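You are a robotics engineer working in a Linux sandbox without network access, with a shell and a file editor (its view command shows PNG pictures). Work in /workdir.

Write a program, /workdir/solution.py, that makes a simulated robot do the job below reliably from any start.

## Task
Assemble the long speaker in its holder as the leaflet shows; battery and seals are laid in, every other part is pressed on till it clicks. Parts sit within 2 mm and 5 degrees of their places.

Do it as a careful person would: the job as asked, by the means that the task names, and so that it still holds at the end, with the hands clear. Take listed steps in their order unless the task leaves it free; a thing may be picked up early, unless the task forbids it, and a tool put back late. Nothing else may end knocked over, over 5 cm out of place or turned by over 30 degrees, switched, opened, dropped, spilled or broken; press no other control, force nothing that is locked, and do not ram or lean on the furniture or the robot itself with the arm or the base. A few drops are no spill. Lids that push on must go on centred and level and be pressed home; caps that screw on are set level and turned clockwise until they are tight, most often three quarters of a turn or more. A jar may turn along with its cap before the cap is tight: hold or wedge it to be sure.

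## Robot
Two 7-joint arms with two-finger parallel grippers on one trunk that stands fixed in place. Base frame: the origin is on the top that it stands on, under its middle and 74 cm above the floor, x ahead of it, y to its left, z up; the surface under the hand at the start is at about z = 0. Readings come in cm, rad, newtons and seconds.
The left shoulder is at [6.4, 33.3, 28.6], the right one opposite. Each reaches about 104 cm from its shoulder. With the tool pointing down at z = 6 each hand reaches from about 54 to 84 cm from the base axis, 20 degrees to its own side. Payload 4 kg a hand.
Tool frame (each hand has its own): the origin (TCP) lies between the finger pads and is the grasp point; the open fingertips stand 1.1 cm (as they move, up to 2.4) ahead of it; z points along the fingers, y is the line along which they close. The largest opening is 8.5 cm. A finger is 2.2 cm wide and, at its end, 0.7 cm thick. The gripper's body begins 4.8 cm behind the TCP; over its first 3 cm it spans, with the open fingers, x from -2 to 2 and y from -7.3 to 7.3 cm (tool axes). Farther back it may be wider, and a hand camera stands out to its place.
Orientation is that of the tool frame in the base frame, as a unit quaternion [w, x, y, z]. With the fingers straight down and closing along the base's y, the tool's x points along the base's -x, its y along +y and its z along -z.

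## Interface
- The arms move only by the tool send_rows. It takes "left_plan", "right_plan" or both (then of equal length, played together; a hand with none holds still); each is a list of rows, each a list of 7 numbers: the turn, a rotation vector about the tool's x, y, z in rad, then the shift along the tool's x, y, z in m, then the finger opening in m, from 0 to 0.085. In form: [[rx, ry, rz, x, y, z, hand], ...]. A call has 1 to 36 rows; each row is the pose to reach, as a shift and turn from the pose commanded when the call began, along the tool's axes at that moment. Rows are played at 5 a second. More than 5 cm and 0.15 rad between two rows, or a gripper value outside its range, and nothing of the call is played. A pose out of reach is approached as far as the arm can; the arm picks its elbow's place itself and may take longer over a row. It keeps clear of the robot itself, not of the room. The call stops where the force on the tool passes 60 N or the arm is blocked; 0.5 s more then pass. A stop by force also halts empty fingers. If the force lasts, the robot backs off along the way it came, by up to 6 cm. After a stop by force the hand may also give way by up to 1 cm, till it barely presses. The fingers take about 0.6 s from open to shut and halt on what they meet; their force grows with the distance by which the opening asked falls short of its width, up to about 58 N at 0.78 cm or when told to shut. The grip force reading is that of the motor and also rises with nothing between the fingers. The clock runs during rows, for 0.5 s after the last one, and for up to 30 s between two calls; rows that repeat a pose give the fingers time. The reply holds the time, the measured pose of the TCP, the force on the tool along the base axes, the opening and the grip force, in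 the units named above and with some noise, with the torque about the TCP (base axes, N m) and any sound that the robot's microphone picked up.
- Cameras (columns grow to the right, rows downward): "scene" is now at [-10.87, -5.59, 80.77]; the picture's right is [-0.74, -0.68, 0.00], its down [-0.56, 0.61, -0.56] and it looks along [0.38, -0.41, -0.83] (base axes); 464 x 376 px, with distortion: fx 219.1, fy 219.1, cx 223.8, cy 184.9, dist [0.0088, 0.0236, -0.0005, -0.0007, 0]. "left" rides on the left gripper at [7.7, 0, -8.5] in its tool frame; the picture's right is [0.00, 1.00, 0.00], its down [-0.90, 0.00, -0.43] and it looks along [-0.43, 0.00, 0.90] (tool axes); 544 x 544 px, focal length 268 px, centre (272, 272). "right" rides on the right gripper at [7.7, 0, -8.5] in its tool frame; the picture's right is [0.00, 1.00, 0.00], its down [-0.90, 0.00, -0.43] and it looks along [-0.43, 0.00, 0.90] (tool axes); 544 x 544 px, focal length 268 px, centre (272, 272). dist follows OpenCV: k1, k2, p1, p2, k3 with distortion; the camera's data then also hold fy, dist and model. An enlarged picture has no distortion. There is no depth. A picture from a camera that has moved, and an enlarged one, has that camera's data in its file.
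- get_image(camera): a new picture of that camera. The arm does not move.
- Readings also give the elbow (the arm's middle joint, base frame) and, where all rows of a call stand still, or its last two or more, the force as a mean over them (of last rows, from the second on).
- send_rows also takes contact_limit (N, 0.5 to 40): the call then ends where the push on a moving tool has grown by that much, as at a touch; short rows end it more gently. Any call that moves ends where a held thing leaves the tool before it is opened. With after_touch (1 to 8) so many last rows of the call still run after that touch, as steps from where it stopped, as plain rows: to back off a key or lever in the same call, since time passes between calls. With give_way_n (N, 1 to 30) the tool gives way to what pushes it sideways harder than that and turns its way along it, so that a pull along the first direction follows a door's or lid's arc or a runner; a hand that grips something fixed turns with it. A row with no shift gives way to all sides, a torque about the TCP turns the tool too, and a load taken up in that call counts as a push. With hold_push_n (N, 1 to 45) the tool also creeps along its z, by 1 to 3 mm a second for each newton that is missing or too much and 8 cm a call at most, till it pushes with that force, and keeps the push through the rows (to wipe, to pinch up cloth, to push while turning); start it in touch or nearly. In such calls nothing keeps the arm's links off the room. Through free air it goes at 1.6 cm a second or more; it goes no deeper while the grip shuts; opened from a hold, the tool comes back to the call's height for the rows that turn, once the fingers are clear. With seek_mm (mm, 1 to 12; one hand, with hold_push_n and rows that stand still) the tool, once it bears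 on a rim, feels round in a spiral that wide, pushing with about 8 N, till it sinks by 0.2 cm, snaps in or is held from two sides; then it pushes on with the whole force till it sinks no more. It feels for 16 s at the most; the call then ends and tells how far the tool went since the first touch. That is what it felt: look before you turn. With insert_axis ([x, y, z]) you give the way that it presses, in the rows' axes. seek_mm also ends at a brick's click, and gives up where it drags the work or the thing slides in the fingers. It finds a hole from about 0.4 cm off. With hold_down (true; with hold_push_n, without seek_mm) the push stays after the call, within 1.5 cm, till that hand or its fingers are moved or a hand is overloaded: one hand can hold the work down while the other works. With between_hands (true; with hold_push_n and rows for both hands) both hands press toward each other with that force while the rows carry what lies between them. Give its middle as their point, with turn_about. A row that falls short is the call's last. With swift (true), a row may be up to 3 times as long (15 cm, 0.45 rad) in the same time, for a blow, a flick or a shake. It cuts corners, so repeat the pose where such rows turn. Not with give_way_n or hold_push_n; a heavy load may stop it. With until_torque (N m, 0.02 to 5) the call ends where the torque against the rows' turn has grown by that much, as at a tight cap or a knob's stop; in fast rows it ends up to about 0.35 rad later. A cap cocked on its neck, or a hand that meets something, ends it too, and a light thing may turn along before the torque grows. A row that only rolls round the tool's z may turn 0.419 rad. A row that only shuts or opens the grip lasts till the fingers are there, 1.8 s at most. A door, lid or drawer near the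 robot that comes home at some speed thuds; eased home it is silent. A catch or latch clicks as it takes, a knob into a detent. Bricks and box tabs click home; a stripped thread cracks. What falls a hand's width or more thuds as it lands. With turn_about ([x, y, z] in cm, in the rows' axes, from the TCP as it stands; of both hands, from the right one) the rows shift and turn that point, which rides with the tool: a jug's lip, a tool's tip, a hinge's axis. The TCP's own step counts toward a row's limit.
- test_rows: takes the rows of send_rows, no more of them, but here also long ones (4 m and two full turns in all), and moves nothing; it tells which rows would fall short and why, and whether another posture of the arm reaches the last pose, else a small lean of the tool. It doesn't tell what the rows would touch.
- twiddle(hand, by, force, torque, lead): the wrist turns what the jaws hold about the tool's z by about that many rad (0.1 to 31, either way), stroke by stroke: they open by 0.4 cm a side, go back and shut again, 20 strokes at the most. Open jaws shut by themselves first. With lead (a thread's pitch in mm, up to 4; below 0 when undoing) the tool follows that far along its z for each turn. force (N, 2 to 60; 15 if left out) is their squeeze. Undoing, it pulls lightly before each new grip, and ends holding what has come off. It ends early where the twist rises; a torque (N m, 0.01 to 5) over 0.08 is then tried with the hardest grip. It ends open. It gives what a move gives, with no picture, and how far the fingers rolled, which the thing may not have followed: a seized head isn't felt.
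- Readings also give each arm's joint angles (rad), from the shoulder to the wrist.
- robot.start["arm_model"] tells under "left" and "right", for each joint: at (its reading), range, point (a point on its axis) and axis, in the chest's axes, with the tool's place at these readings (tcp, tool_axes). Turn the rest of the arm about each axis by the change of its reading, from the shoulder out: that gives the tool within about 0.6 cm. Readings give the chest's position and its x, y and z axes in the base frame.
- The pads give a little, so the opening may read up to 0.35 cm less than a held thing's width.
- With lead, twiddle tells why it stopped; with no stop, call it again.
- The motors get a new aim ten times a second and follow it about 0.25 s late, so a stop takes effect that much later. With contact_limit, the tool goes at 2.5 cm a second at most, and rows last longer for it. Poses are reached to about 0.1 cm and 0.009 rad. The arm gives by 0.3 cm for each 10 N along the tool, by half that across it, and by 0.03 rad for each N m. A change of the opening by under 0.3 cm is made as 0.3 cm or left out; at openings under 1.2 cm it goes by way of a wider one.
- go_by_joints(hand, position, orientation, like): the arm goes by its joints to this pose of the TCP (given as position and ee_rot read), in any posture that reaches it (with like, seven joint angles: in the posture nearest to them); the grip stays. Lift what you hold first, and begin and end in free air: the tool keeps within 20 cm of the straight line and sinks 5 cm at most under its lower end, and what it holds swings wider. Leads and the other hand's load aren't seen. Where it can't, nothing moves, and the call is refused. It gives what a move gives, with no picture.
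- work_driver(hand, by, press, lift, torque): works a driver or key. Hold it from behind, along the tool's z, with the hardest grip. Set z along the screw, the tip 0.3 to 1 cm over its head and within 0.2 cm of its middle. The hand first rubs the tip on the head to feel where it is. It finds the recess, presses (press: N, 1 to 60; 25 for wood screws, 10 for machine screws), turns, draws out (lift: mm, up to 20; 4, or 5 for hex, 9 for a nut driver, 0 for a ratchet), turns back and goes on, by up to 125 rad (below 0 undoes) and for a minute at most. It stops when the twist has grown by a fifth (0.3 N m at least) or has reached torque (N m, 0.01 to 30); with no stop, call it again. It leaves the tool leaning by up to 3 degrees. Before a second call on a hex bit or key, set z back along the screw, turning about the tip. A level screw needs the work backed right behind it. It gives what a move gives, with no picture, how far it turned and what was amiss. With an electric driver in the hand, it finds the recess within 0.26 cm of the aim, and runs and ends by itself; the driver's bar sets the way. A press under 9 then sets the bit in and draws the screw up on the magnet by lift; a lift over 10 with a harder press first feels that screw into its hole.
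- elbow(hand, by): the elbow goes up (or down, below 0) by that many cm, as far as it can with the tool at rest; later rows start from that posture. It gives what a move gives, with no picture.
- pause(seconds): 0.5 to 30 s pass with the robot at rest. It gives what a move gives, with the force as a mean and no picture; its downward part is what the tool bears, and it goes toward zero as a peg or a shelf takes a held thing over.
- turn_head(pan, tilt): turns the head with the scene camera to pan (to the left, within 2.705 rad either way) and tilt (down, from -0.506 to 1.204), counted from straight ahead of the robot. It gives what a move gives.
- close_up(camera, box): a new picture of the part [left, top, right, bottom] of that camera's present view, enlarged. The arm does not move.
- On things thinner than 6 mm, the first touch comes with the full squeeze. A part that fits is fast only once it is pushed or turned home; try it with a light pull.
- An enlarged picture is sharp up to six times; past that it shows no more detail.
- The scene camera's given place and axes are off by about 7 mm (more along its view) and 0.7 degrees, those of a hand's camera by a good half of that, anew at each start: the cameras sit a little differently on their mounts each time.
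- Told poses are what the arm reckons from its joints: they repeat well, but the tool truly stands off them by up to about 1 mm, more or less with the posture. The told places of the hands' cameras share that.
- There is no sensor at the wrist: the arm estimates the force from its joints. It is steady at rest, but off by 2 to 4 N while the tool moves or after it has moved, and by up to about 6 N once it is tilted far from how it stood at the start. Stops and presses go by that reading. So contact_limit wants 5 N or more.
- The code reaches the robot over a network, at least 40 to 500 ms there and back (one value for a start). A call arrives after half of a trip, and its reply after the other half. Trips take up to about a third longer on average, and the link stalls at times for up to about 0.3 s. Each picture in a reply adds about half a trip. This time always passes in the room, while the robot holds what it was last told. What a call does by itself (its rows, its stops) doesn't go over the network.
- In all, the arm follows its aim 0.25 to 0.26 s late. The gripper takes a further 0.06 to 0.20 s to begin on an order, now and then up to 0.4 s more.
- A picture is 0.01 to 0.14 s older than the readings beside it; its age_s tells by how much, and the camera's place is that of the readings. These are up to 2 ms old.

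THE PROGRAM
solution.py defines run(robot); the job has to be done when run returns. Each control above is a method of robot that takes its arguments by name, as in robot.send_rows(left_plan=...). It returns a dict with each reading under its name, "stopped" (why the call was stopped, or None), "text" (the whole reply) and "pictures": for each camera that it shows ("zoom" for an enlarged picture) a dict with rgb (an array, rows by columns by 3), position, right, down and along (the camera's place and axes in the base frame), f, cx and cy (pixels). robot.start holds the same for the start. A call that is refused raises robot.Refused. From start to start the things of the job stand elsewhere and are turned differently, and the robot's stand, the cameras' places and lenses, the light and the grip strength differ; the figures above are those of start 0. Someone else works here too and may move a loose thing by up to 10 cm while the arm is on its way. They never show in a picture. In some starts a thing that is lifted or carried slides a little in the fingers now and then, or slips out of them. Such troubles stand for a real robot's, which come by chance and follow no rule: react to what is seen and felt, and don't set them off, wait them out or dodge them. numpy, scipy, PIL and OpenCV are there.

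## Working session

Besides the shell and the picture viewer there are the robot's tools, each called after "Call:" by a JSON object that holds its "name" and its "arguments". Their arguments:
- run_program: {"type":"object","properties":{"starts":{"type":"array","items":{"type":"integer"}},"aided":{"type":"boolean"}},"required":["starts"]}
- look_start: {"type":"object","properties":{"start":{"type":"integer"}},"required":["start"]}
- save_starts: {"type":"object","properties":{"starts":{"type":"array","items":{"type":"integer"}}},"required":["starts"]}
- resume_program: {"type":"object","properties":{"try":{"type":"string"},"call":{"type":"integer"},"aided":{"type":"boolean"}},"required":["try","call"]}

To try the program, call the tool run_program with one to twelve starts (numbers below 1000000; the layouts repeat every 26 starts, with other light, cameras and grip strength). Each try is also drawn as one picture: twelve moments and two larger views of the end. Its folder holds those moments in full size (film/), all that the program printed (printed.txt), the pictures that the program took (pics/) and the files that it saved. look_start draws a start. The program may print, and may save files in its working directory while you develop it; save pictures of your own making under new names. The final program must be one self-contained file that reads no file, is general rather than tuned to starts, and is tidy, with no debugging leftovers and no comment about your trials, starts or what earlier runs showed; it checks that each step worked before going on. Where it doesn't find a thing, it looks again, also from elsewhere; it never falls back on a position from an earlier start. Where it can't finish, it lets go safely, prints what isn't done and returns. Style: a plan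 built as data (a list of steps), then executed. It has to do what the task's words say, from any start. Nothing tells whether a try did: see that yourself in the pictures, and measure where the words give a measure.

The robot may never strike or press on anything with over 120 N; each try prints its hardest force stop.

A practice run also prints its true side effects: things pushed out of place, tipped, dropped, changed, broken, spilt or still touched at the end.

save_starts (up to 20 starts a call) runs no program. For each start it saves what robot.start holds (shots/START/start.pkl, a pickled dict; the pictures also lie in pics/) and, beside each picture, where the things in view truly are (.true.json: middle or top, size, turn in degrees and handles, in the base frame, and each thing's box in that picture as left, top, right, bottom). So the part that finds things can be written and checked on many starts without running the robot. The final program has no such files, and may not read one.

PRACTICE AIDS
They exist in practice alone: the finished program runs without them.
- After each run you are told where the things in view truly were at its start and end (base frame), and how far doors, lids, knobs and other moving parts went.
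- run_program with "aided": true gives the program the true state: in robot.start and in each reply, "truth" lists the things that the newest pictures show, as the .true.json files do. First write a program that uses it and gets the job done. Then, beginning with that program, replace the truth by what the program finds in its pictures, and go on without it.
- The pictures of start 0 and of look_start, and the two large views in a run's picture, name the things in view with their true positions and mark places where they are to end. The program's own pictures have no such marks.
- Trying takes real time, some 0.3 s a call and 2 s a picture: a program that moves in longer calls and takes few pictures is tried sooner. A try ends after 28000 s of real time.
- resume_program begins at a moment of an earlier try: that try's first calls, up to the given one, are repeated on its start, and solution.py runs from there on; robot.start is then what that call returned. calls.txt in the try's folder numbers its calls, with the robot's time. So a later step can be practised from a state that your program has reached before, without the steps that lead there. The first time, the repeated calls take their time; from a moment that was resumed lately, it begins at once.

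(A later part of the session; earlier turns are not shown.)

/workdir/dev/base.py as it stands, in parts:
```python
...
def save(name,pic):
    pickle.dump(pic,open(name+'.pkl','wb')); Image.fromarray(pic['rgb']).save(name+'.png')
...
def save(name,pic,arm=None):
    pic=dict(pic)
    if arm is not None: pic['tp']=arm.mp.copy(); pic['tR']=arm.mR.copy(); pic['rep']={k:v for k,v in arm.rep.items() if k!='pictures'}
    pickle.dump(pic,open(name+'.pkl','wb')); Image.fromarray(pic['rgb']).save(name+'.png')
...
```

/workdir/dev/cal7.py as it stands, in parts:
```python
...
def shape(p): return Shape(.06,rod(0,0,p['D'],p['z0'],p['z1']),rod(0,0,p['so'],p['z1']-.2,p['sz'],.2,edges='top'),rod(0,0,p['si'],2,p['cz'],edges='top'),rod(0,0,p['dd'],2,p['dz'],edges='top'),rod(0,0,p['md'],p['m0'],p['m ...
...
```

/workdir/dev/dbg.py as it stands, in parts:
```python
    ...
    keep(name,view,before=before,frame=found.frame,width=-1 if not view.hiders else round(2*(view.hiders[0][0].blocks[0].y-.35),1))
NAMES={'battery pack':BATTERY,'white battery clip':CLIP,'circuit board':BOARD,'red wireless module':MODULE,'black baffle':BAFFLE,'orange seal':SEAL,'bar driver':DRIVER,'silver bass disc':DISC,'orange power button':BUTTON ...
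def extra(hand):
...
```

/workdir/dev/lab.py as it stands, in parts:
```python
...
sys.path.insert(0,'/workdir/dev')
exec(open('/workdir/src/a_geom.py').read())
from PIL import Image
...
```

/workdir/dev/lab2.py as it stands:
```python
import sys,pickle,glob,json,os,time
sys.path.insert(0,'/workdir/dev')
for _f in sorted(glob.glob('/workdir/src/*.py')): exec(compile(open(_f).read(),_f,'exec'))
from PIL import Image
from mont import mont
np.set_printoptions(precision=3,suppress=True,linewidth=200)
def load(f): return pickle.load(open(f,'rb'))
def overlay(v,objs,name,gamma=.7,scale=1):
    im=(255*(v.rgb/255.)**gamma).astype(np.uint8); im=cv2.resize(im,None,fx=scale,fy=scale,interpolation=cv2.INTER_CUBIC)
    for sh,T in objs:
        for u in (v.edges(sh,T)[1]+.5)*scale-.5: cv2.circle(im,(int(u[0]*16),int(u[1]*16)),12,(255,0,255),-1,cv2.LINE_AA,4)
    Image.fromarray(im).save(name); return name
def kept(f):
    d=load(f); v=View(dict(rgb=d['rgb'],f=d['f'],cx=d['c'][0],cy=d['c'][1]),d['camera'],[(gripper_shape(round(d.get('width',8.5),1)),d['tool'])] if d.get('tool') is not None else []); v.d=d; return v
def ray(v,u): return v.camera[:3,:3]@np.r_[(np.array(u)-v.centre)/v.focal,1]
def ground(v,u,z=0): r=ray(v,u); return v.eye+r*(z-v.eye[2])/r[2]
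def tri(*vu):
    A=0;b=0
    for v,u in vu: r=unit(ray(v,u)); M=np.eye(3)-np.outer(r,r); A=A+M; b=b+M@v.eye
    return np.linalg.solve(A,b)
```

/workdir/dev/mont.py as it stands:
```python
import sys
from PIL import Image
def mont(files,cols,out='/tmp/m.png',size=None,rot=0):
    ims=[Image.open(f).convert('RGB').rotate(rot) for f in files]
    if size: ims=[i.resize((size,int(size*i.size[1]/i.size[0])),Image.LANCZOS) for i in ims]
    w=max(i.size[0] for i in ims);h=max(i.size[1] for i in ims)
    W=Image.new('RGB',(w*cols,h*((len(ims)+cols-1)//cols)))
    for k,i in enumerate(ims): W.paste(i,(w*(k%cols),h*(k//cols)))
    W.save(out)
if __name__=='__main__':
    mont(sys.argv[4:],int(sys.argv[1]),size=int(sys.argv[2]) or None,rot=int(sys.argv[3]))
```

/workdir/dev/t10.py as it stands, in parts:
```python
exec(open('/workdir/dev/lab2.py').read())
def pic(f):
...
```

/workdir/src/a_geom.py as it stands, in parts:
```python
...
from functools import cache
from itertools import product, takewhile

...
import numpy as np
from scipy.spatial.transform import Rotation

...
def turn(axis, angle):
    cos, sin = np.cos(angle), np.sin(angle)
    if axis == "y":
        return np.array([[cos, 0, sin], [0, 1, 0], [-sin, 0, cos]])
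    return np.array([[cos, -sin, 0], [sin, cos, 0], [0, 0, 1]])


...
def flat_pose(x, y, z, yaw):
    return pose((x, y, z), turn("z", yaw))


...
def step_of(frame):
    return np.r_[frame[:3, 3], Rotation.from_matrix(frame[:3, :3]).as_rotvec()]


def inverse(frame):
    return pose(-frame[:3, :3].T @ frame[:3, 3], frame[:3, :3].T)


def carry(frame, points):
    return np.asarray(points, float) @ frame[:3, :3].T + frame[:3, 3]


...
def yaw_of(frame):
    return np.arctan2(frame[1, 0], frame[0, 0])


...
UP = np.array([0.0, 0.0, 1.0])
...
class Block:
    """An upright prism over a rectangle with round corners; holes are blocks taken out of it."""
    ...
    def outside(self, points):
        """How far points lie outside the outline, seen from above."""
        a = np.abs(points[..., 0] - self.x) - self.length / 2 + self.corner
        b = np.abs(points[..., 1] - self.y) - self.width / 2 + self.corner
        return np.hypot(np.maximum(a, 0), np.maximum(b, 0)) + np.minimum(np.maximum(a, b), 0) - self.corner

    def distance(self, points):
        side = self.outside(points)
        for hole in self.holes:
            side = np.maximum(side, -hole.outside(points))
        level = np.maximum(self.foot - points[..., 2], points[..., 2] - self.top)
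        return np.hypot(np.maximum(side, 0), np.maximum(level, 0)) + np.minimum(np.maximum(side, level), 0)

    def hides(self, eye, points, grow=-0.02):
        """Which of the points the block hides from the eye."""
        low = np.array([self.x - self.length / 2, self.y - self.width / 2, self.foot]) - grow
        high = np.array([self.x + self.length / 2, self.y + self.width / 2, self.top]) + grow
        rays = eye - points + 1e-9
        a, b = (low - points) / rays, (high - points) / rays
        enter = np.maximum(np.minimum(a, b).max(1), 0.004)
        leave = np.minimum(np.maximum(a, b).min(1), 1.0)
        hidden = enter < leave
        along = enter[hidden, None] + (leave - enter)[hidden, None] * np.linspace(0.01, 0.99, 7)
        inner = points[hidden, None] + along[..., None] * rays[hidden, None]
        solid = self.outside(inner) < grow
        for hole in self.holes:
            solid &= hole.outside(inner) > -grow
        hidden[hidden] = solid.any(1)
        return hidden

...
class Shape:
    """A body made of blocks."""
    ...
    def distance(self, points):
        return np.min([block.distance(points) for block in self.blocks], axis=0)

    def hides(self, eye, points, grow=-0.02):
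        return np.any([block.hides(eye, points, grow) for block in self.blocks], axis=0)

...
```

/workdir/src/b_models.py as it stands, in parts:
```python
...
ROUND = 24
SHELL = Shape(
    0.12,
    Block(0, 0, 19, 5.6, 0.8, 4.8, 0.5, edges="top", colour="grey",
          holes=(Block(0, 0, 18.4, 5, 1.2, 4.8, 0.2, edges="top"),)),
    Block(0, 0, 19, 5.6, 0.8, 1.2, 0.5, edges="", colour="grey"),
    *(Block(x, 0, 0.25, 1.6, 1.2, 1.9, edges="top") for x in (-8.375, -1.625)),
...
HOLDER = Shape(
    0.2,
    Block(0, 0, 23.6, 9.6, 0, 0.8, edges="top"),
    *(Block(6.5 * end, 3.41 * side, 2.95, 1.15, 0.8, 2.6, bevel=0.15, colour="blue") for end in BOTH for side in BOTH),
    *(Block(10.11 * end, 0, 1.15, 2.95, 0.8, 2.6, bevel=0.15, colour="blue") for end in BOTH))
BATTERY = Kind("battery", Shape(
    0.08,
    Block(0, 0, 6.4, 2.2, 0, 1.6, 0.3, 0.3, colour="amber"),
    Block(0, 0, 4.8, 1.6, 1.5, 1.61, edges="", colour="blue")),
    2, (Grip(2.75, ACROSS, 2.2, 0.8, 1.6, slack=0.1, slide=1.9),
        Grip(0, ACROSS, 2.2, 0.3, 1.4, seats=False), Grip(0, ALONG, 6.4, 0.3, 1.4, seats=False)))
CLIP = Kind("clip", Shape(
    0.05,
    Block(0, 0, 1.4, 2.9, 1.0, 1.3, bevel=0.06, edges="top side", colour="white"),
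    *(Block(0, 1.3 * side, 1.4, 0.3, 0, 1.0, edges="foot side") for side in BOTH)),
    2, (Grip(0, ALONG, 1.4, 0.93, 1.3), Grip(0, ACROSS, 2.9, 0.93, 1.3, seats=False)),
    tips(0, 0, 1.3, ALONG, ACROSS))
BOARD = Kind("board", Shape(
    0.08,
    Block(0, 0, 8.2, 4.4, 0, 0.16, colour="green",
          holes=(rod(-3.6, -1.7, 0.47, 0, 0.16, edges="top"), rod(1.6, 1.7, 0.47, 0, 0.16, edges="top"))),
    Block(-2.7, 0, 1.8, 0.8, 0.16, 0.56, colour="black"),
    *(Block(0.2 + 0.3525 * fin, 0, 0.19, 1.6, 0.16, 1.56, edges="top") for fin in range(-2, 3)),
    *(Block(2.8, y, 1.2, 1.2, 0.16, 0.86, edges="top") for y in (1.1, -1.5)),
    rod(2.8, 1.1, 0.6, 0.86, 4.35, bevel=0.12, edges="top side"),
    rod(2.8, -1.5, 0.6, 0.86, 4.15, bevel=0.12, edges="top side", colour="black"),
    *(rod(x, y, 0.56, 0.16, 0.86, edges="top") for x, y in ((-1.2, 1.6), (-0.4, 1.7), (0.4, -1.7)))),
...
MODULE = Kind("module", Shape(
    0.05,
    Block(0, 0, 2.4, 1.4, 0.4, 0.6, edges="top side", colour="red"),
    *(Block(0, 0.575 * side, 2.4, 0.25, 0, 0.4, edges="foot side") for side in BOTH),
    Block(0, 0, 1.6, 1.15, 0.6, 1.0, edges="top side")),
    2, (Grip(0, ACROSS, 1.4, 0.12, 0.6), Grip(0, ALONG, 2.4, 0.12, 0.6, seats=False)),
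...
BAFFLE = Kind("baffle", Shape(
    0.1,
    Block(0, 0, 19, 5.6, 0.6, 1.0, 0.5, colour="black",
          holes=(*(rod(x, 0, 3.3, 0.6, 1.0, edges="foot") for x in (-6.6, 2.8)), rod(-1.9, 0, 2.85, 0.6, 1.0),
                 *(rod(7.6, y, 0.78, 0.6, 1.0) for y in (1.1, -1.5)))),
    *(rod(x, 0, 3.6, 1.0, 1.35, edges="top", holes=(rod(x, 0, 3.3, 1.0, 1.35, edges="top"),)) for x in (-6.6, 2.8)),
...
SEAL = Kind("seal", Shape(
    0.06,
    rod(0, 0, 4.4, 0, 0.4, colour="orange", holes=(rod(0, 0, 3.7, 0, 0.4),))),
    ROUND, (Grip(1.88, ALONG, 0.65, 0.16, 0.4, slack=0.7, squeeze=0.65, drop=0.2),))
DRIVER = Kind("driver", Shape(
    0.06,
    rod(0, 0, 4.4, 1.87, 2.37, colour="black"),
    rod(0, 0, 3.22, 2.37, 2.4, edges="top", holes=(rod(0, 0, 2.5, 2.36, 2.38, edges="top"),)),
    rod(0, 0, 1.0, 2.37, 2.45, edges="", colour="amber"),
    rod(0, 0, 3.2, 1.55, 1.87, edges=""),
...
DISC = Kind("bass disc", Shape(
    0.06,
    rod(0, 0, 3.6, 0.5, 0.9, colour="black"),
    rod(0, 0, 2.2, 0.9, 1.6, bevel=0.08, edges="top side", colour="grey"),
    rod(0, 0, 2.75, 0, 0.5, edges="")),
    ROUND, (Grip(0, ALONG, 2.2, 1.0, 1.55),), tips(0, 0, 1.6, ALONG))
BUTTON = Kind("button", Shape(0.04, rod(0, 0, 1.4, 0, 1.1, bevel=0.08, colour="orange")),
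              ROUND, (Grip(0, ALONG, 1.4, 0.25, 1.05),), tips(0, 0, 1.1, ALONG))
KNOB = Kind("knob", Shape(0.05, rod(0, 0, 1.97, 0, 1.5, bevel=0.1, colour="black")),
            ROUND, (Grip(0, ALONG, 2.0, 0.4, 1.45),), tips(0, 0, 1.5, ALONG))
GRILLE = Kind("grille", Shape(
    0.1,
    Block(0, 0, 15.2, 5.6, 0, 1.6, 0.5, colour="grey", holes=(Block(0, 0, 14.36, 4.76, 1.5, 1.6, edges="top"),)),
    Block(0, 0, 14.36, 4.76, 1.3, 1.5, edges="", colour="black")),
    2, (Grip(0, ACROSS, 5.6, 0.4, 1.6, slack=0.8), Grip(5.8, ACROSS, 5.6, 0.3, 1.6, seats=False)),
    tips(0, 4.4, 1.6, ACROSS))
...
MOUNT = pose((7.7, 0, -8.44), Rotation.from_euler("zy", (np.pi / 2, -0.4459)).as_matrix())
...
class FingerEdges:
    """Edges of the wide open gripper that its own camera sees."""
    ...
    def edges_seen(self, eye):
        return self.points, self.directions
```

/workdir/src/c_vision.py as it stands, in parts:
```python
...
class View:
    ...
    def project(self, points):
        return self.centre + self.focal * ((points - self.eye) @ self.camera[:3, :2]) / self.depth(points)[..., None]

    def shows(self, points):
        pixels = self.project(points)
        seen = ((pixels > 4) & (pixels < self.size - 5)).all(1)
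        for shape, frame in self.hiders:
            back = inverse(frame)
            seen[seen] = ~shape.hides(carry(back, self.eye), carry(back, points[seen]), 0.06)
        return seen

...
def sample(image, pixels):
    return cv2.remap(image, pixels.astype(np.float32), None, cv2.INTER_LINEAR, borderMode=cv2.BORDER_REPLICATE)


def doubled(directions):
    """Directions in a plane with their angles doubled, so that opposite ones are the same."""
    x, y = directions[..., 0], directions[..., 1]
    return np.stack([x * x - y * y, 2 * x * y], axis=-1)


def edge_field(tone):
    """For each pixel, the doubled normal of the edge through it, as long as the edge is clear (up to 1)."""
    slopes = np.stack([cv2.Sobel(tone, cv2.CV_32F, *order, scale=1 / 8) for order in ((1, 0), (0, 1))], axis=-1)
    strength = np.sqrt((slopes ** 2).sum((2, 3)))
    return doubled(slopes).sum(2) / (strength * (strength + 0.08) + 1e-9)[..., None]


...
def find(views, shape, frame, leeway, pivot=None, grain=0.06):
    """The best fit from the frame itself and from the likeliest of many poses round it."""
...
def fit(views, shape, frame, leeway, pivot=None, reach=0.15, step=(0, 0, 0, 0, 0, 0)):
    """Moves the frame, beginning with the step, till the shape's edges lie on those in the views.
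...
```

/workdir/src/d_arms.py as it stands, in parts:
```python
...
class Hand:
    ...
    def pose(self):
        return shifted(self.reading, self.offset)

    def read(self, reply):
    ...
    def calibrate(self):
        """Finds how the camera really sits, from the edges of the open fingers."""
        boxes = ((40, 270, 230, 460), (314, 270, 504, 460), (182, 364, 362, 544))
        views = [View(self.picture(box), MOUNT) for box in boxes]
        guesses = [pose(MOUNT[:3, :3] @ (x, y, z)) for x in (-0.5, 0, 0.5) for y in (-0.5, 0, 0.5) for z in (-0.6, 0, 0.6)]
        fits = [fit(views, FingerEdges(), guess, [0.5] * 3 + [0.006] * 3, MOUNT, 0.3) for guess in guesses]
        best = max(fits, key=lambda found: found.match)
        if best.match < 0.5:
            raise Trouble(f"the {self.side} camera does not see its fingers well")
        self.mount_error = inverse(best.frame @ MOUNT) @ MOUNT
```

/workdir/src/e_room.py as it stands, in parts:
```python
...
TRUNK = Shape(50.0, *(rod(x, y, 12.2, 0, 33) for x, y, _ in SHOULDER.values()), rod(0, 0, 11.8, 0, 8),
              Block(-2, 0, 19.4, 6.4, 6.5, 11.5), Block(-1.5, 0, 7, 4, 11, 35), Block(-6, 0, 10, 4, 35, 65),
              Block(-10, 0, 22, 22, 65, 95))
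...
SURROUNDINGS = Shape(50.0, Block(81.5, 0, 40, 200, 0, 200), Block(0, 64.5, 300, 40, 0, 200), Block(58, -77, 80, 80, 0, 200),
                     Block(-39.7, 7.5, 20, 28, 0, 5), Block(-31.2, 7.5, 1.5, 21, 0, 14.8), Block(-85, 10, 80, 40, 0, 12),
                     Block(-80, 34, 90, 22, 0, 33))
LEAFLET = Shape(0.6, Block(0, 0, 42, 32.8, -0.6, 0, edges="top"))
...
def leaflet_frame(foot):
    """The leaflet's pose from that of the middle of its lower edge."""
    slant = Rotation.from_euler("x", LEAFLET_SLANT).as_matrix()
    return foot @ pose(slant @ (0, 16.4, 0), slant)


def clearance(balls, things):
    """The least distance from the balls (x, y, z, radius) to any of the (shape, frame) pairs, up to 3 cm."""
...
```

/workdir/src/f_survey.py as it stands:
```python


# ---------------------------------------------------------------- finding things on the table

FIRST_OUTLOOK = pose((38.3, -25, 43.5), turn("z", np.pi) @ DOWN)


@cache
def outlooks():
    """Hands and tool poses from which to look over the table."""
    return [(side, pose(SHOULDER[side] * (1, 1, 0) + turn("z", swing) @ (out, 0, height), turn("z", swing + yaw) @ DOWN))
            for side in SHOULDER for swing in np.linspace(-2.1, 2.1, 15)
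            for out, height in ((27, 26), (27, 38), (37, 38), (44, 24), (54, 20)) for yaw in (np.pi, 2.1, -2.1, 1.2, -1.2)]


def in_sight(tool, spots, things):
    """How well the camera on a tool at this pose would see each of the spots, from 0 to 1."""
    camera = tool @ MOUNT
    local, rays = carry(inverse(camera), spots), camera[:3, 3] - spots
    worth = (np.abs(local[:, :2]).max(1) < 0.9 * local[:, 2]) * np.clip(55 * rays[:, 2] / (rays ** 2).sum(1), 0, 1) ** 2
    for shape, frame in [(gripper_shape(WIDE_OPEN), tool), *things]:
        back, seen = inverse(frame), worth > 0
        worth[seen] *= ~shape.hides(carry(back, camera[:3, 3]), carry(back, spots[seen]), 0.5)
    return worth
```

```bash
cd /workdir && python - <<'EOF'
p='src/d_arms.py'; s=open(p).read()
old=s[s.index("        guesses = [pose(MOUNT"):s.index("        if best.match < 0.5:")]
new='''        rough = find(views, FingerEdges(), np.eye(4), (0.45, 0.45, 0.7, 0.004, 0.004, 0.005), MOUNT, 0.1).frame
        best = find(views, FingerEdges(), rough, (0.15, 0.15, 0.2, 0.006, 0.006, 0.006), rough @ MOUNT, 0.05)
'''
s=s.replace(old,new); open(p,'w').write(s)
EOF
cat >> src/f_survey.py <<'EOF'


def likely_places(view, shape, turns, spots, count):
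    """The frames on the table, among the spots, where the view's edges are most like those of the shape."""
    cell = np.clip(shape.radius / 20, 0.1, 0.25)
    low, high = spots[:, :2].min(0) - shape.radius, spots[:, :2].max(0) + shape.radius
    grid = np.stack(np.meshgrid(*(np.arange(a, b, cell) for a, b in zip(low, high))), axis=-1)
    points, directions = shape.edges_seen(1e4 * UP)
    level_of = np.round(points[:, 2] / 0.7)
    yaws = np.linspace(0, 2 * np.pi / turns, int(4 * shape.radius / cell / turns) * (turns != ROUND) + 1, endpoint=False)
    half = int(shape.radius / cell) + 1
    scores = np.zeros((len(yaws), *grid.shape[:2]), np.float32)
    for level in np.unique(level_of):
        here = (level_of == level) & (np.abs(directions[:, 2]) < 0.5)
        if here.mean() < 0.12:
            continue
        from_above = sample(view.tone, view.project(np.dstack([grid, np.full(grid.shape[:2], points[here, 2].mean())])))
        field = cv2.GaussianBlur(edge_field(from_above), (0, 0), 0.8)
        for score, yaw in zip(scores, yaws):
            pattern = np.zeros((2 * half + 1, 2 * half + 1, 2), np.float32)
            columns, rows, _ = np.rint(points[here] @ turn("z", yaw).T / cell + half).astype(int).T
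            np.add.at(pattern, (rows, columns), -doubled(directions[here] @ turn("z", yaw).T))
            score += sum(cv2.filter2D(field[..., k], -1, pattern[..., k]) for k in range(2))
    best = scores.max(0)
    rows, columns = np.nonzero(best == cv2.dilate(best, np.ones((half | 1, half | 1))))
    places = np.c_[grid[rows, columns], np.full(len(rows), shape.high[2])]
    allowed = view.shows(places) & (np.linalg.norm(places[:, None, :2] - spots[:, :2], axis=2).min(1) < 3)
    rows, columns = rows[allowed], columns[allowed]
    return [flat_pose(*grid[rows[k], columns[k]], 0, yaws[scores[:, rows[k], columns[k]].argmax()])
            for k in np.argsort(-best[rows, columns])[:count]]


def colours_seen(view, shape, frame):
    """For each colour that the shape has, the median of the pixels that show it."""
    eye, found = carry(inverse(frame), view.eye), {}
    for block in (block for block in shape.blocks if block.colour):
        share = np.stack(np.meshgrid(*[np.linspace(-0.5, 0.5, 25)] * 2), axis=-1).reshape(-1, 2)
        points = np.c_[share * (block.length, block.width) + (block.x, block.y), np.full(len(share), block.top + 0.01)]
        points = points[block.distance(points - 0.2 * UP * min(block.top - block.foot, 1)) < -0.02]
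        points = carry(frame, points[~shape.hides(eye, points)])
        pixels = view.project(points[view.shows(points)])
        if len(pixels):
            found.setdefault(block.colour, []).append(sample(view.rgb, pixels[None])[0])
    return {colour: np.median(np.vstack(pixels), axis=0) for colour, pixels in found.items()}
EOF
cat > dev/t11.py <<'EOF'
exec(open('/workdir/dev/lab2.py').read())
NAMES={'battery pack':BATTERY,'white battery clip':CLIP,'circuit board':BOARD,'red wireless module':MODULE,'black baffle':BAFFLE,'orange seal':SEAL,'bar driver':DRIVER,'silver bass disc':DISC,'orange power button':BUTTON,'ribbed volume knob':KNOB,'long grille':GRILLE}
R=[]
for r in sorted(glob.glob('runs/033_start*/truth.pkl')):
    d=load(r); base=d['base']
    if '24' in r or '_start7' in r: d['leaf']=leaflet_frame(flat_pose(*((52.9,-50) if '24' in r else (62.6,-53.4)),0,-np.pi/2)@pose((0,-9.65,0)))
    things=[(TRUNK,np.eye(4)),(SURROUNDINGS,base),(LEAFLET,d['leaf']),(SHELL,base),(HOLDER,base)]
    spots=carry(base,[(x,y,.5) for x in range(-28,49,3) for y in range(-28,29,3)])
    spots=spots[[clearance(np.array([[*p,0]]),things)>1 for p in spots]]
    for vf in sorted(glob.glob(r.replace('truth','v?')))[:2]:
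        v=kept(vf); v.hiders+=things[2:]; t=time.time(); sp=spots[v.shows(spots)]
        for name,kind in NAMES.items():
            T=[x for x in d['truth'] if x['name']==name]
            for rank,fr in enumerate(likely_places(v,kind.shape,kind.turns,sp,6)):
                f=max((fit([v],kind.shape,fr@flat_pose(0,0,0,a),(.2,.2,.02,.002,.002,.1*(kind.turns!=ROUND)),reach=.25) for a in ((0,np.pi) if kind.turns==1 else (0,))),key=lambda f:f.match)
                e=min((np.linalg.norm(f.frame[:2,3]-x['centre'][:2]),(np.degrees(yaw_of(f.frame))-x['yaw']+180/kind.turns)%(360/kind.turns)-180/kind.turns) for x in T)
                near=min(d['truth'],key=lambda x:np.linalg.norm(f.frame[:2,3]-x['centre'][:2]))
                R.append((kind.name,vf[9:-4],rank,f.match,e,near['name'] if np.linalg.norm(f.frame[:2,3]-near['centre'][:2])<8 else '',colours_seen(v,kind.shape,f.frame),f.frame))
        print(vf,round(time.time()-t,1),flush=True)
pickle.dump(R,open('/tmp/R.pkl','wb'))
EOF
python dev/t11.py; cat > dev/t12.py <<'EOF'
import pickle,numpy as np
R=pickle.load(open('/tmp/R.pkl','rb'))
for k in dict.fromkeys(r[0] for r in R):
    G=[r for r in R if r[0]==k and r[4][0]<.8]; B=sorted([r for r in R if r[0]==k and r[4][0]>=.8],key=lambda r:-r[3])
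    print(k,len(G),'match',np.round(sorted(r[3] for r in G),2)[[0,1,len(G)//2,-1]],'rank',max(r[2] for r in G),'err %.2f %.0f'%(max(r[4][0] for r in G),max(abs(r[4][1]) for r in G)),'| false',[(round(r[3],2),r[5][-6:]) for r in B[:6]])
    for c in G[0][6]:
        A=np.array([r[6][c] for r in G if c in r[6]])+5; L=np.c_[np.log(A[:,0]/A[:,1]),np.log(A[:,2]/A[:,1]),A[:,1]]
        print('     ',c,L.min(0).round(2),L.max(0).round(2))
EOF
python dev/t12.py
```

```text
runs/033_start0/v0.pkl 16.1
runs/033_start0/v1.pkl 16.2
runs/033_start16/v0.pkl 16.3
runs/033_start16/v1.pkl 17.7
runs/033_start21/v0.pkl 17.1
runs/033_start21/v1.pkl 16.6
runs/033_start24/v0.pkl 14.9
runs/033_start24/v1.pkl 16.4
runs/033_start7/v0.pkl 14.3
runs/033_start7/v1.pkl 15.6
battery 9 match [0.55 0.55 0.68 0.73] rank 2 err 0.68 1 | false [(np.float64(0.64), 'grille'), (np.float64(0.62), 'grille'), (np.float64(0.6), 'grille'), (np.float64(0.56), 'grille'), (np.float64(0.56), 'grille'), (np.float64(0.56), 'grille')]
      amber [-6.0e-01  8.0e-02  9.6e+01] [-6.00e-02  4.10e-01  1.82e+02]
clip 6 match [0.53 0.54 0.63 0.75] rank 1 err 0.36 1 | false [(np.float64(0.67), 'y clip'), (np.float64(0.66), ''), (np.float64(0.64), ''), (np.float64(0.64), 'grille'), (np.float64(0.64), ''), (np.float64(0.59), 'module')]
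      white [ 1.00e-02 -1.20e-01  1.89e+02] [ 4.00e-02 -1.00e-02  2.54e+02]
board 7 match [0.56 0.59 0.62 0.66] rank 5 err 0.27 1 | false [(np.float64(0.42), 'grille'), (np.float64(0.37), 'grille'), (np.float64(0.37), 'driver'), (np.float64(0.36), 'baffle'), (np.float64(0.35), 'grille'), (np.float64(0.35), 'r card')]
      green [-0.84 -0.54 72.  ] [ -0.44  -0.37 138.  ]
      black [-0.13 -0.11 45.  ] [-2.0e-02 -6.0e-02  9.5e+01]
module 5 match [0.59 0.6  0.68 0.71] rank 4 err 0.34 1 | false [(np.float64(0.62), ''), (np.float64(0.61), ''), (np.float64(0.61), ''), (np.float64(0.6), 'module'), (np.float64(0.59), 'button'), (np.float64(0.59), 's disc')]
      red [ 0.46 -0.16 40.  ] [ 8.20e-01 -8.00e-02  1.09e+02]
baffle 10 match [0.52 0.55 0.59 0.67] rank 0 err 0.37 1 | false [(np.float64(0.47), 'grille'), (np.float64(0.4), 'grille'), (np.float64(0.39), 'grille'), (np.float64(0.36), 'grille'), (np.float64(0.34), 'grille'), (np.float64(0.29), 'driver')]
      black [-2.0e-02 -5.0e-02  4.9e+01] [4.0e-02 2.0e-02 7.6e+01]
seal 18 match [0.32 0.59 0.73 0.79] rank 4 err 0.41 6 | false [(np.float64(0.54), 'driver'), (np.float64(0.53), 'driver'), (np.float64(0.51), 'driver'), (np.float64(0.5), 'driver'), (np.float64(0.48), 'driver'), (np.float64(0.47), 'driver')]
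      orange [ 0.34 -0.87 79.  ] [  0.66  -0.34 156.  ]
driver 17 match [0.57 0.59 0.64 0.77] rank 4 err 0.41 7 | false [(np.float64(0.51), 'e seal'), (np.float64(0.49), 'e seal'), (np.float64(0.48), 'e seal'), (np.float64(0.47), 'e seal'), (np.float64(0.46), 'e seal'), (np.float64(0.45), 'e seal')]
      black [-2.0e-02 -1.1e-01  3.3e+01] [7.0e-02 2.0e-02 6.5e+01]
bass disc 9 match [0.54 0.58 0.61 0.67] rank 1 err 0.32 5 | false [(np.float64(0.59), 'e seal'), (np.float64(0.58), 'e seal'), (np.float64(0.58), 'e seal'), (np.float64(0.58), 'e seal'), (np.float64(0.58), 'e seal'), (np.float64(0.58), 'e seal')]
      black [-4.0e-02 -7.0e-02  5.7e+01] [3.00e-02 2.00e-02 1.05e+02]
      grey [-2.00e-02 -1.00e-01  1.45e+02] [ 3.00e-02 -1.00e-02  2.52e+02]
button 10 match [0.72 0.75 0.77 0.79] rank 0 err 0.31 5 | false [(np.float64(0.73), ' board'), (np.float64(0.71), ' board'), (np.float64(0.7), ''), (np.float64(0.67), ' board'), (np.float64(0.66), ' board'), (np.float64(0.63), '')]
      orange [  0.43  -0.69 106.  ] [  0.63  -0.43 156.  ]
knob 6 match [0.4  0.54 0.58 0.71] rank 3 err 0.34 5 | false [(np.float64(0.67), ' board'), (np.float64(0.57), ' board'), (np.float64(0.56), 'e knob'), (np.float64(0.54), 'module'), (np.float64(0.54), 'module'), (np.float64(0.52), ' board')]
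      black [-4.0e-02 -7.0e-02  6.8e+01] [ 4.0e-02 -3.0e-02  9.2e+01]
grille 10 match [0.73 0.76 0.8  0.82] rank 0 err 0.30 1 | false [(np.float64(0.49), 'r card'), (np.float64(0.4), 'grille'), (np.float64(0.37), 'baffle'), (np.float64(0.37), 'baffle'), (np.float64(0.36), 'baffle'), (np.float64(0.36), 'baffle')]
      grey [-2.00e-02 -9.00e-02  1.53e+02] [ 3.00e-02 -3.00e-02  2.26e+02]
      black [-2.0e-02 -3.0e-02  4.2e+01] [4.0e-02 6.0e-02 7.5e+01]
```

```bash
cd /workdir && python - <<'EOF'
p='src/a_geom.py'; s=open(p).read()
s=s.replace('''        return np.hypot(np.maximum(a, 0), np.maximum(b, 0)) + np.minimum(np.maximum(a, b), 0) - self.corner

    def distance(self, points):
        side = self.outside(points)
        for hole in self.holes:
            side = np.maximum(side, -hole.outside(points))
        level''','''        side = np.hypot(np.maximum(a, 0), np.maximum(b, 0)) + np.minimum(np.maximum(a, b), 0) - self.corner
        for hole in self.holes:
            side = np.maximum(side, -hole.outside(points))
        return side

    def distance(self, points):
        side = self.outside(points)
        level''')
s=s.replace('''        solid = self.outside(inner) < grow
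        for hole in self.holes:
            solid &= hole.outside(inner) > -grow
        hidden[hidden] = solid.any(1)
''','''        hidden[hidden] = (self.outside(inner) < grow).any(1)
''')
s=s.replace("from scipy.spatial.transform import Rotation","from scipy import fft\nfrom scipy.spatial.transform import Rotation")
open(p,'w').write(s)
p='src/b_models.py'; s=open(p).read()
s=s.replace(', 0.3, 0.3, colour="amber")',', 0.3, 0.3)').replace('edges="", colour="amber")','edges="", colour="copper")')
s=s.replace('edges="top", colour="grey",\n          holes=(Block(0, 0, 18.4','edges="top",\n          holes=(Block(0, 0, 18.4').replace('0.5, edges="", colour="grey")','0.5, edges="")')
s=s.replace('edges="top side", colour="grey")','edges="top side")').replace('0.5, colour="grey", holes','0.5, colour="white", holes')
s=s.replace('Block(-2.7, 0, 1.8, 0.8, 0.16, 0.56, colour="black")','Block(-2.7, 0, 1.8, 0.8, 0.16, 0.56)').replace('bevel=0.12, edges="top side", colour="black")','bevel=0.12, edges="top side")')
open(p,'w').write(s)
p='src/f_survey.py'; s=open(p).read()
s=s[:s.index("def likely_places(")]+'''def likely_places(view, shape, turns, spots):
    """Frames on the table, among the spots, where the view's edges are like those of the shape; the best first."""
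    cell = np.clip(shape.radius / 16, 0.125, 0.3)
    low, high = spots[:, :2].min(0) - shape.radius, spots[:, :2].max(0) + shape.radius
    axes = [a + cell * np.arange(fft.next_fast_len(int((b - a) / cell))) for a, b in zip(low, high)]
    grid = np.stack(np.meshgrid(*axes), axis=-1)
    points, directions = shape.edges_seen(1e4 * UP)
    yaws = np.linspace(0, 2 * np.pi / turns, int(3 * shape.radius / cell / turns) * (turns != ROUND) + 1, endpoint=False)
    spectra = np.zeros((len(yaws), *grid.shape[:2]), np.complex64)
    levels = np.round(points[:, 2] / 0.7)
    for here in (levels == level for level in set(levels) if (levels == level).mean() > 0.15):
        from_above = sample(view.tone, view.project(np.dstack([grid, np.full(grid.shape[:2], points[here, 2].mean())])))
        field = fft.fft2(cv2.GaussianBlur(edge_field(from_above), (0, 0), 0.9).view(np.complex64)[..., 0])
        for spectrum, yaw in zip(spectra, yaws):
            pattern = np.zeros_like(spectrum)
            columns, rows, _ = np.rint(points[here] @ turn("z", yaw).T / cell).astype(int).T
            np.add.at(pattern, (rows, columns), -doubled(directions[here] @ turn("z", yaw).T) @ (1, 1j))
            spectrum += field * fft.fft2(pattern).conj()
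    scores = fft.ifft2(spectra).real
    best = scores.max(0)
    peaks = np.argwhere((best == cv2.dilate(best, np.ones((9, 9)))) & (best > 0.08 * len(points)))
    frames = [flat_pose(*grid[row, column], 0, yaws[scores[:, row, column].argmax()])
              for row, column in sorted(peaks, key=lambda peak: -best[tuple(peak)])]
    return [frame for frame in frames if np.linalg.norm(spots - frame[:3, 3], axis=1).min() < 3]


def colours_fit(view, shape, frame):
    """Whether the shape's top faces are in view and have their colours."""
    eye, samples = carry(inverse(frame), view.eye), {}
    share = np.stack(np.meshgrid(*[np.linspace(-0.5, 0.5, 21)] * 2), axis=-1).reshape(-1, 2)
    for block in (block for block in shape.blocks if block.colour):
        points = np.c_[share * (block.length, block.width) + (block.x, block.y), np.full(len(share), block.top + 0.01)]
        points = points[(block.outside(points) < -0.08) & ~shape.hides(eye, points)]
        samples.setdefault(block.colour, []).append(carry(frame, points))
    for colour, points in samples.items():
        points = np.vstack(points)
        seen = view.shows(points)
        if seen.sum() <= 0.4 * len(seen):
            return False
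        red, green, blue = np.median(sample(view.rgb, view.project(points[None, seen]))[0], axis=0) + 5
        hue, (darkest, brightest) = COLOURS[colour]
        if np.linalg.norm(np.log([red / green, blue / green]) - hue[:2]) > hue[2] or not darkest < green < brightest:
            return False
    return True


def sightings(view, shape, turns, spots, things):
    """Fits of the shape to what the view shows lying among the spots, clear of the things; the best first."""
    leeway = (0.2, 0.2, 0.02, 0.002, 0.002, 0.06 * (turns != ROUND))
    frames = (frame for frame in likely_places(view, shape, turns, spots)
              if clearance(np.array([[*frame[:2, 3], 0.1, 0]]), things) > 0.3 and colours_fit(view, shape, frame))
    fits = [max((find([view], shape, frame @ flat_pose(0, 0, 0, yaw), leeway, grain=0.1) for yaw in (0, np.pi)[:3 - turns] or (0,)),
                key=lambda found: found.match) for frame in islice(frames, 4)]
    return sorted(fits, key=lambda found: -found.match)
'''
s=s.replace("(0, np.pi)[:3 - turns] or (0,))","((0, np.pi) if turns == 1 else (0,)))")
s=s.replace("FIRST_OUTLOOK =",'''# For each colour: the logarithms of red and of blue over green, how far these may be off, and the range of green.
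COLOURS = {"orange": ((0.5, -0.6, 0.4), (40, 230)), "red": ((0.6, -0.12, 0.4), (15, 160)),
           "blue": ((-0.6, 0.4, 0.45), (30, 230)), "green": ((-0.65, -0.45, 0.45), (35, 210)),
           "copper": ((0.35, -0.55, 0.5), (25, 261)), "black": ((0, -0.03, 0.28), (0, 135)),
           "white": ((0, -0.05, 0.25), (100, 261))}
FIRST_OUTLOOK =''')
open(p,'w').write(s)
p='src/a_geom.py'; s=open(p).read()
s=s.replace("import product, takewhile","import islice, product, takewhile"); open(p,'w').write(s)
EOF
cat > dev/t11.py <<'EOF'
exec(open('/workdir/dev/lab2.py').read())
NAMES={'long grille':GRILLE,'black baffle':BAFFLE,'circuit board':BOARD,'battery pack':BATTERY,'orange seal':SEAL,'bar driver':DRIVER,'silver bass disc':DISC,'red wireless module':MODULE,'orange power button':BUTTON,'ribbed volume knob':KNOB,'white battery clip':CLIP}
for r in sorted(glob.glob('runs/033_start*/truth.pkl')):
    d=load(r); base=d['base']
    if '24' in r or '_start7' in r: d['leaf']=leaflet_frame(flat_pose(*((52.9,-50) if '24' in r else (62.6,-53.4)),0,-np.pi/2)@pose((0,-9.65,0)))
    for vf in sorted(glob.glob(r.replace('truth','v?'))):
        things=[(TRUNK,np.eye(4)),(SURROUNDINGS,base),(LEAFLET,d['leaf']),(SHELL,base),(HOLDER,base)]
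        spots=carry(base,[(x,y,.5) for x in range(-28,49,3) for y in range(-28,29,3)])
        spots=spots[[clearance(np.array([[*p,0]]),things)>1 for p in spots]]
        v=kept(vf); v.hiders+=things[2:]; t=time.time(); sp=spots[v.shows(spots)]; out=[]
        for name,kind in NAMES.items():
            T=[x for x in d['truth'] if x['name']==name and x['centre'][1]<60]; o=[]
            F=sightings(v,kind.shape,kind.turns,sp,things); got=set()
            for f in F:
                e=[np.linalg.norm(f.frame[:2,3]-x['centre'][:2]) for x in T]; x=T[np.argmin(e)]
                ye=(np.degrees(yaw_of(f.frame))-x['yaw']+180/kind.turns)%(360/kind.turns)-180/kind.turns
                good=min(e)<.6 and abs(ye)<8
                if good: things.append((Shape(5.,replace(kind.shape.blocks[0],foot=0,holes=())),f.frame)); v.hiders.append((kind.shape,f.frame)); got.add(np.argmin(e))
                o.append(('%d' if good else 'X%d' if min(e)>2 else 'x%d')%(f.match*100))
            o+=['MISS' for i,x in enumerate(T) if i not in got and v.shows(np.array([x['centre']])).all()]
            out.append(kind.name[:4]+' '+','.join(o))
        print(vf[14:-4],round(time.time()-t),' | '.join(out),flush=True)
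EOF
python dev/t11.py
```

```text
0/v0 30 gril 79,X26,X25,X23 | baff 57,X42,X25,X22 | boar 65,X24,X20,X17 | batt x61,MISS | seal 62,57 | driv 67,62 | bass 58,X32,X26,X17 | modu 60 | butt 71,X46,X30,X29 | knob 67,x37,X25,X18 | clip 53,X24,X9,X0
0/v1 26 gril 78,X16,X16,X13 | baff 61,X49,X33,X30 | boar X28,X27,X22,X17,MISS | batt 70 | seal 72,66 | driv 59,56,X10,X6 | bass 57,X39,X28,X12 | modu 61 | butt 75 | knob 71,X48,X41,X16 | clip X39,X36,X27,X26
0/v2 29 gril 80,X26,X16,X11 | baff 53,X41,X28,X17 | boar X21,X18,X14,X13 | batt MISS | seal 74,72 | driv 62,58,X13,X8 | bass 59,X37,X28,X26 | modu 65 | butt 75,X38 | knob X27,X24,X20,X15 | clip X29,X27,X27,X17,MISS
16/v0 32 gril 80,X23,X19,X17 | baff 58,X51,X33,X25 | boar 58,X25,X22,X19 | batt 67,X36 | seal 72,64 | driv 67,62,X19,X18 | bass 54,X43,X27,X18 | modu 60 | butt 78,x37 | knob X49,44,X31,X28 | clip 52,X36,X22,X17
16/v1 30 gril 76,X15,X15,X15 | baff 52,X41,X26,X21 | boar X18,X18,X15,X15,MISS | batt 67 | seal 73,73 | driv 67,61,X16,X15 | bass 61,X30,X27,X19 | modu 67 | butt 77 | knob X44,X29,X23,X22 | clip 55,X53,X40,X27
16/v2 27 gril 80,X24,X15 | baff 59,X46,X28,X24 | boar 47,X27,X16,X15 | batt 63 | seal  | driv  | bass 61,X33,X31,X26 | modu 62 | butt 77,X44,X36 | knob X36,X35,X29,X24 | clip 70,X17,X17,X8
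21/v0 27 gril 81,X29,X25,X17 | baff 57,X46,X30,X18 | boar X22,X22,X20,X20 | batt X22,MISS | seal 77,73 | driv 76,69 | bass 66,X35,X29,X27 | modu 65 | butt 78,78,X45 | knob 64,64,X52,X30 | clip 62,X39,X39,X31
21/v1 25 gril 80,X72,X54,X7 | baff 54,X43,X24,X14 | boar X20,X17,X15,X14,MISS | batt 73,X37 | seal 78,76 | driv 73 | bass X36,X32,X29,X15 | modu 70 | butt 77 | knob X56,53,X44,X22 | clip 72,X41,X28,X0
21/v2 24 gril X29,X25,X13 | baff 62,X49,X27,X22 | boar X18,X17,X16,X15,MISS | batt 73 | seal 79,79 | driv 70 | bass X31,X27,X26,X22 | modu 62 | butt 78,x35 | knob 62,56,X33,X32 | clip 74,X20,X8,X5
24/v0 24 gril 79,X69,X34,X32 | baff 59,X45,X29,X28 | boar X23,X22,X20,X18,MISS | batt  | seal 73 | driv 67 | bass 63,X26,X26 | modu 65 | butt 75,74 | knob X43,X41,X36,X33 | clip 58,X56,X47,X40
24/v1 27 gril 81,X24,X15 | baff 66,X57,X39,X36 | boar X26,X26,X24,X23,MISS | batt x55,MISS | seal 77,73 | driv 63,62 | bass 61,X37,X34,X21 | modu 71,X26 | butt 76,X45,X42 | knob 71,69,X54,X30 | clip X56,X56,X42,X38,MISS
24/v2 31 gril 79,X21,X12 | baff 61,X46,X31,X26 | boar X23,X22,X21,X21,MISS | batt 61 | seal 76,76 | driv 63,58 | bass 51,X21,X17,X15 | modu 62 | butt 79 | knob 73,X31 | clip x31,X26,X26,X0,MISS
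7/v0 29 gril 72,X33,X31 | baff 59,X45,X31,X24 | boar 55,X23,X22,X16 | batt 54 | seal 60 | driv 67 | bass 67,X22,X21,X21 | modu 64 | butt 74,74 | knob 57,56,X31,X23 | clip 74,X38,X34,X0
7/v1 31 gril 80 | baff 63,X51,X36,X30 | boar 62,X28,X26,X18 | batt 64 | seal 73,68 | driv 61,59 | bass 64,X14 | modu 68 | butt 79 | knob 58,57,X39,X31 | clip X35,X23,X22,X1
7/v2 18 gril 82 | baff 64,X34,X29,X27 | boar X19,X18,X16,X16 | batt  | seal 73 | driv 64 | bass  | modu  | butt 71 | knob 58,58,X22,X22 | clip 62,X16,X12,X11
```

```bash
cd /workdir && python - <<'EOF'
exec(open('dev/lab2.py').read())
fs=[]
for f in ['runs/033_start24/v1.pkl','runs/033_start0/v2.pkl']:
    v=kept(f); t=time.time()
    bg=np.log(cv2.medianBlur(np.ascontiguousarray(v.rgb),101).astype(np.float32)+20); d=v.tone-bg
    lum=d.mean(2); ch=np.linalg.norm(d-lum[...,None],axis=2); N=np.hypot(lum,3*ch); N=N**2/(N**2+.2**2); print(time.time()-t)
    for im in (v.rgb,(N*255).astype(np.uint8)):
        n='/tmp/o%d.png'%len(fs); Image.fromarray(im[:800]).convert('RGB').save(n); fs.append(n)
os.system('python dev/mont.py 2 800 0 '+' '.join(fs))
EOF
```

```text
0.1596851348876953
0.1199789047241211
```

View /tmp/m.png

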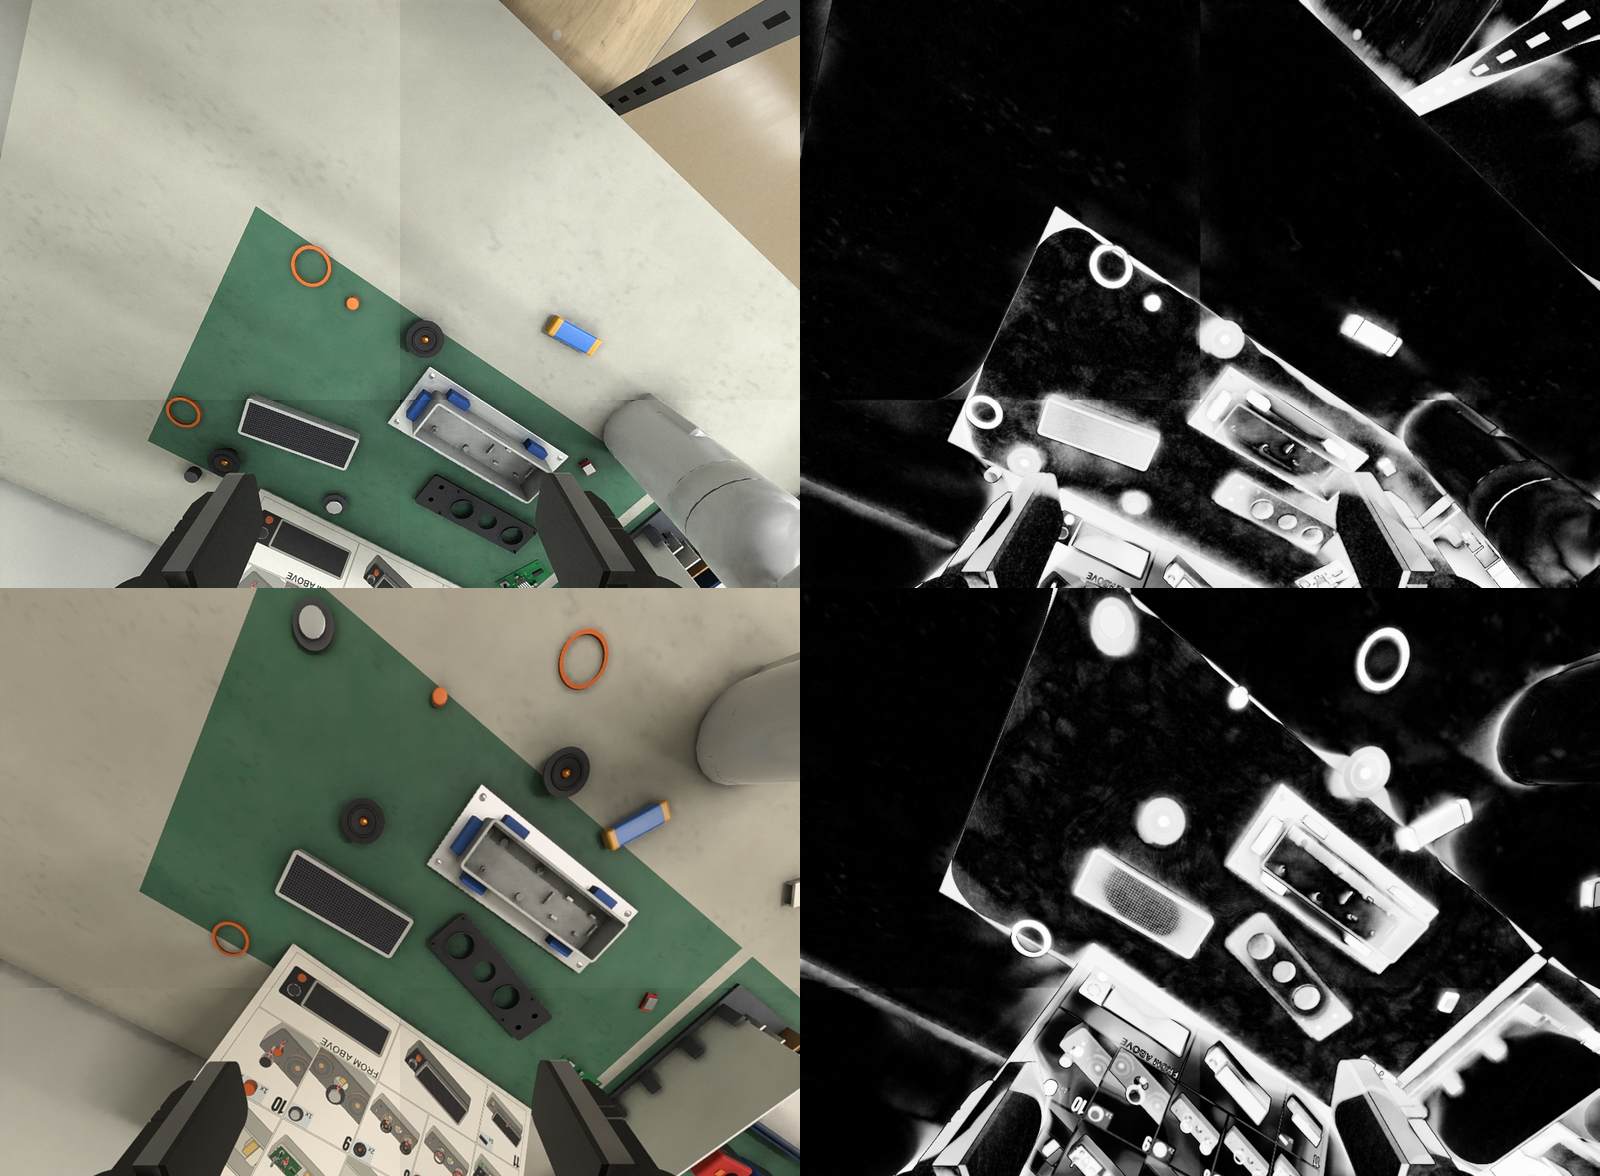

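```bash
cd /workdir && cat > dev/t13.py <<'EOF'
exec(open('/workdir/dev/lab2.py').read())
fs=[]
for vf,name,kind in [('21/v1','circuit board',BOARD),('21/v2','circuit board',BOARD),('24/v0','circuit board',BOARD),('16/v1','circuit board',BOARD),('24/v1','battery pack',BATTERY),('0/v0','battery pack',BATTERY),('24/v0','white battery clip',CLIP),('24/v2','white battery clip',CLIP),('0/v0','white battery clip',CLIP),('16/v0','ribbed volume knob',KNOB),('21/v1','ribbed volume knob',KNOB),('24/v1','white battery clip',CLIP)]:
    d=load('runs/033_start%s/truth.pkl'%vf.split('/')[0]); v=kept('runs/033_start%s.pkl'%vf)
    x=[x for x in d['truth'] if x['name']==name][0]; fr=flat_pose(*x['centre'][:2],0,np.radians(x['yaw']))
    spots=carry(d['base'],[(x,y,.5) for x in range(-28,49,3) for y in range(-28,29,3)])
    L=likely_places(v,kind.shape,kind.turns,spots[v.shows(spots)]); e=[np.linalg.norm(f[:2,3]-fr[:2,3]) for f in L]; k=int(np.argmin(e))
    f=find([v],kind.shape,fr,(0.2,0.2,0.02,0.002,0.002,0.06),grain=.1)
    print(vf,kind.name,len(L),k,round(e[k],2),colours_fit(v,kind.shape,fr),round(f.match,2),step_of(inverse(fr)@f.frame)[:2])
    c=v.project(fr[:3,3]+(0,0,1)).astype(int).clip(60,1027); n='/tmp/o%d.png'%len(fs); Image.fromarray(v.rgb[c[1]-60:c[1]+60,c[0]-60:c[0]+60]).save(n); fs.append(n)
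os.system('python dev/mont.py 4 360 0 '+' '.join(fs))
EOF
python dev/t13.py
```

```text
21/v1 board 165 25 0.34 True 0.66 [ 0.144 -0.225]
21/v2 board 112 22 0.34 True 0.65 [ 0.134 -0.112]
24/v0 board 124 81 0.47 True 0.61 [0.008 0.139]
16/v1 board 163 22 0.23 True 0.6 [ 0.142 -0.098]
24/v1 battery 352 0 0.71 True 0.66 [ 0.029 -0.12 ]
0/v0 battery 336 6 0.84 True 0.69 [-0.097  0.005]
24/v0 clip 576 7 0.24 True 0.58 [-0.259  0.042]
24/v2 clip 722 144 0.62 True 0.43 [-0.12  0.65]
0/v0 clip 596 1 0.05 True 0.55 [-0.132 -0.016]
16/v0 knob 565 3 0.31 True 0.46 [-0.559 -0.219]
21/v1 knob 552 1 0.11 True 0.55 [-0.178  0.   ]
24/v1 clip 631 558 5.01 True 0.07 [-0.334  0.252]
```

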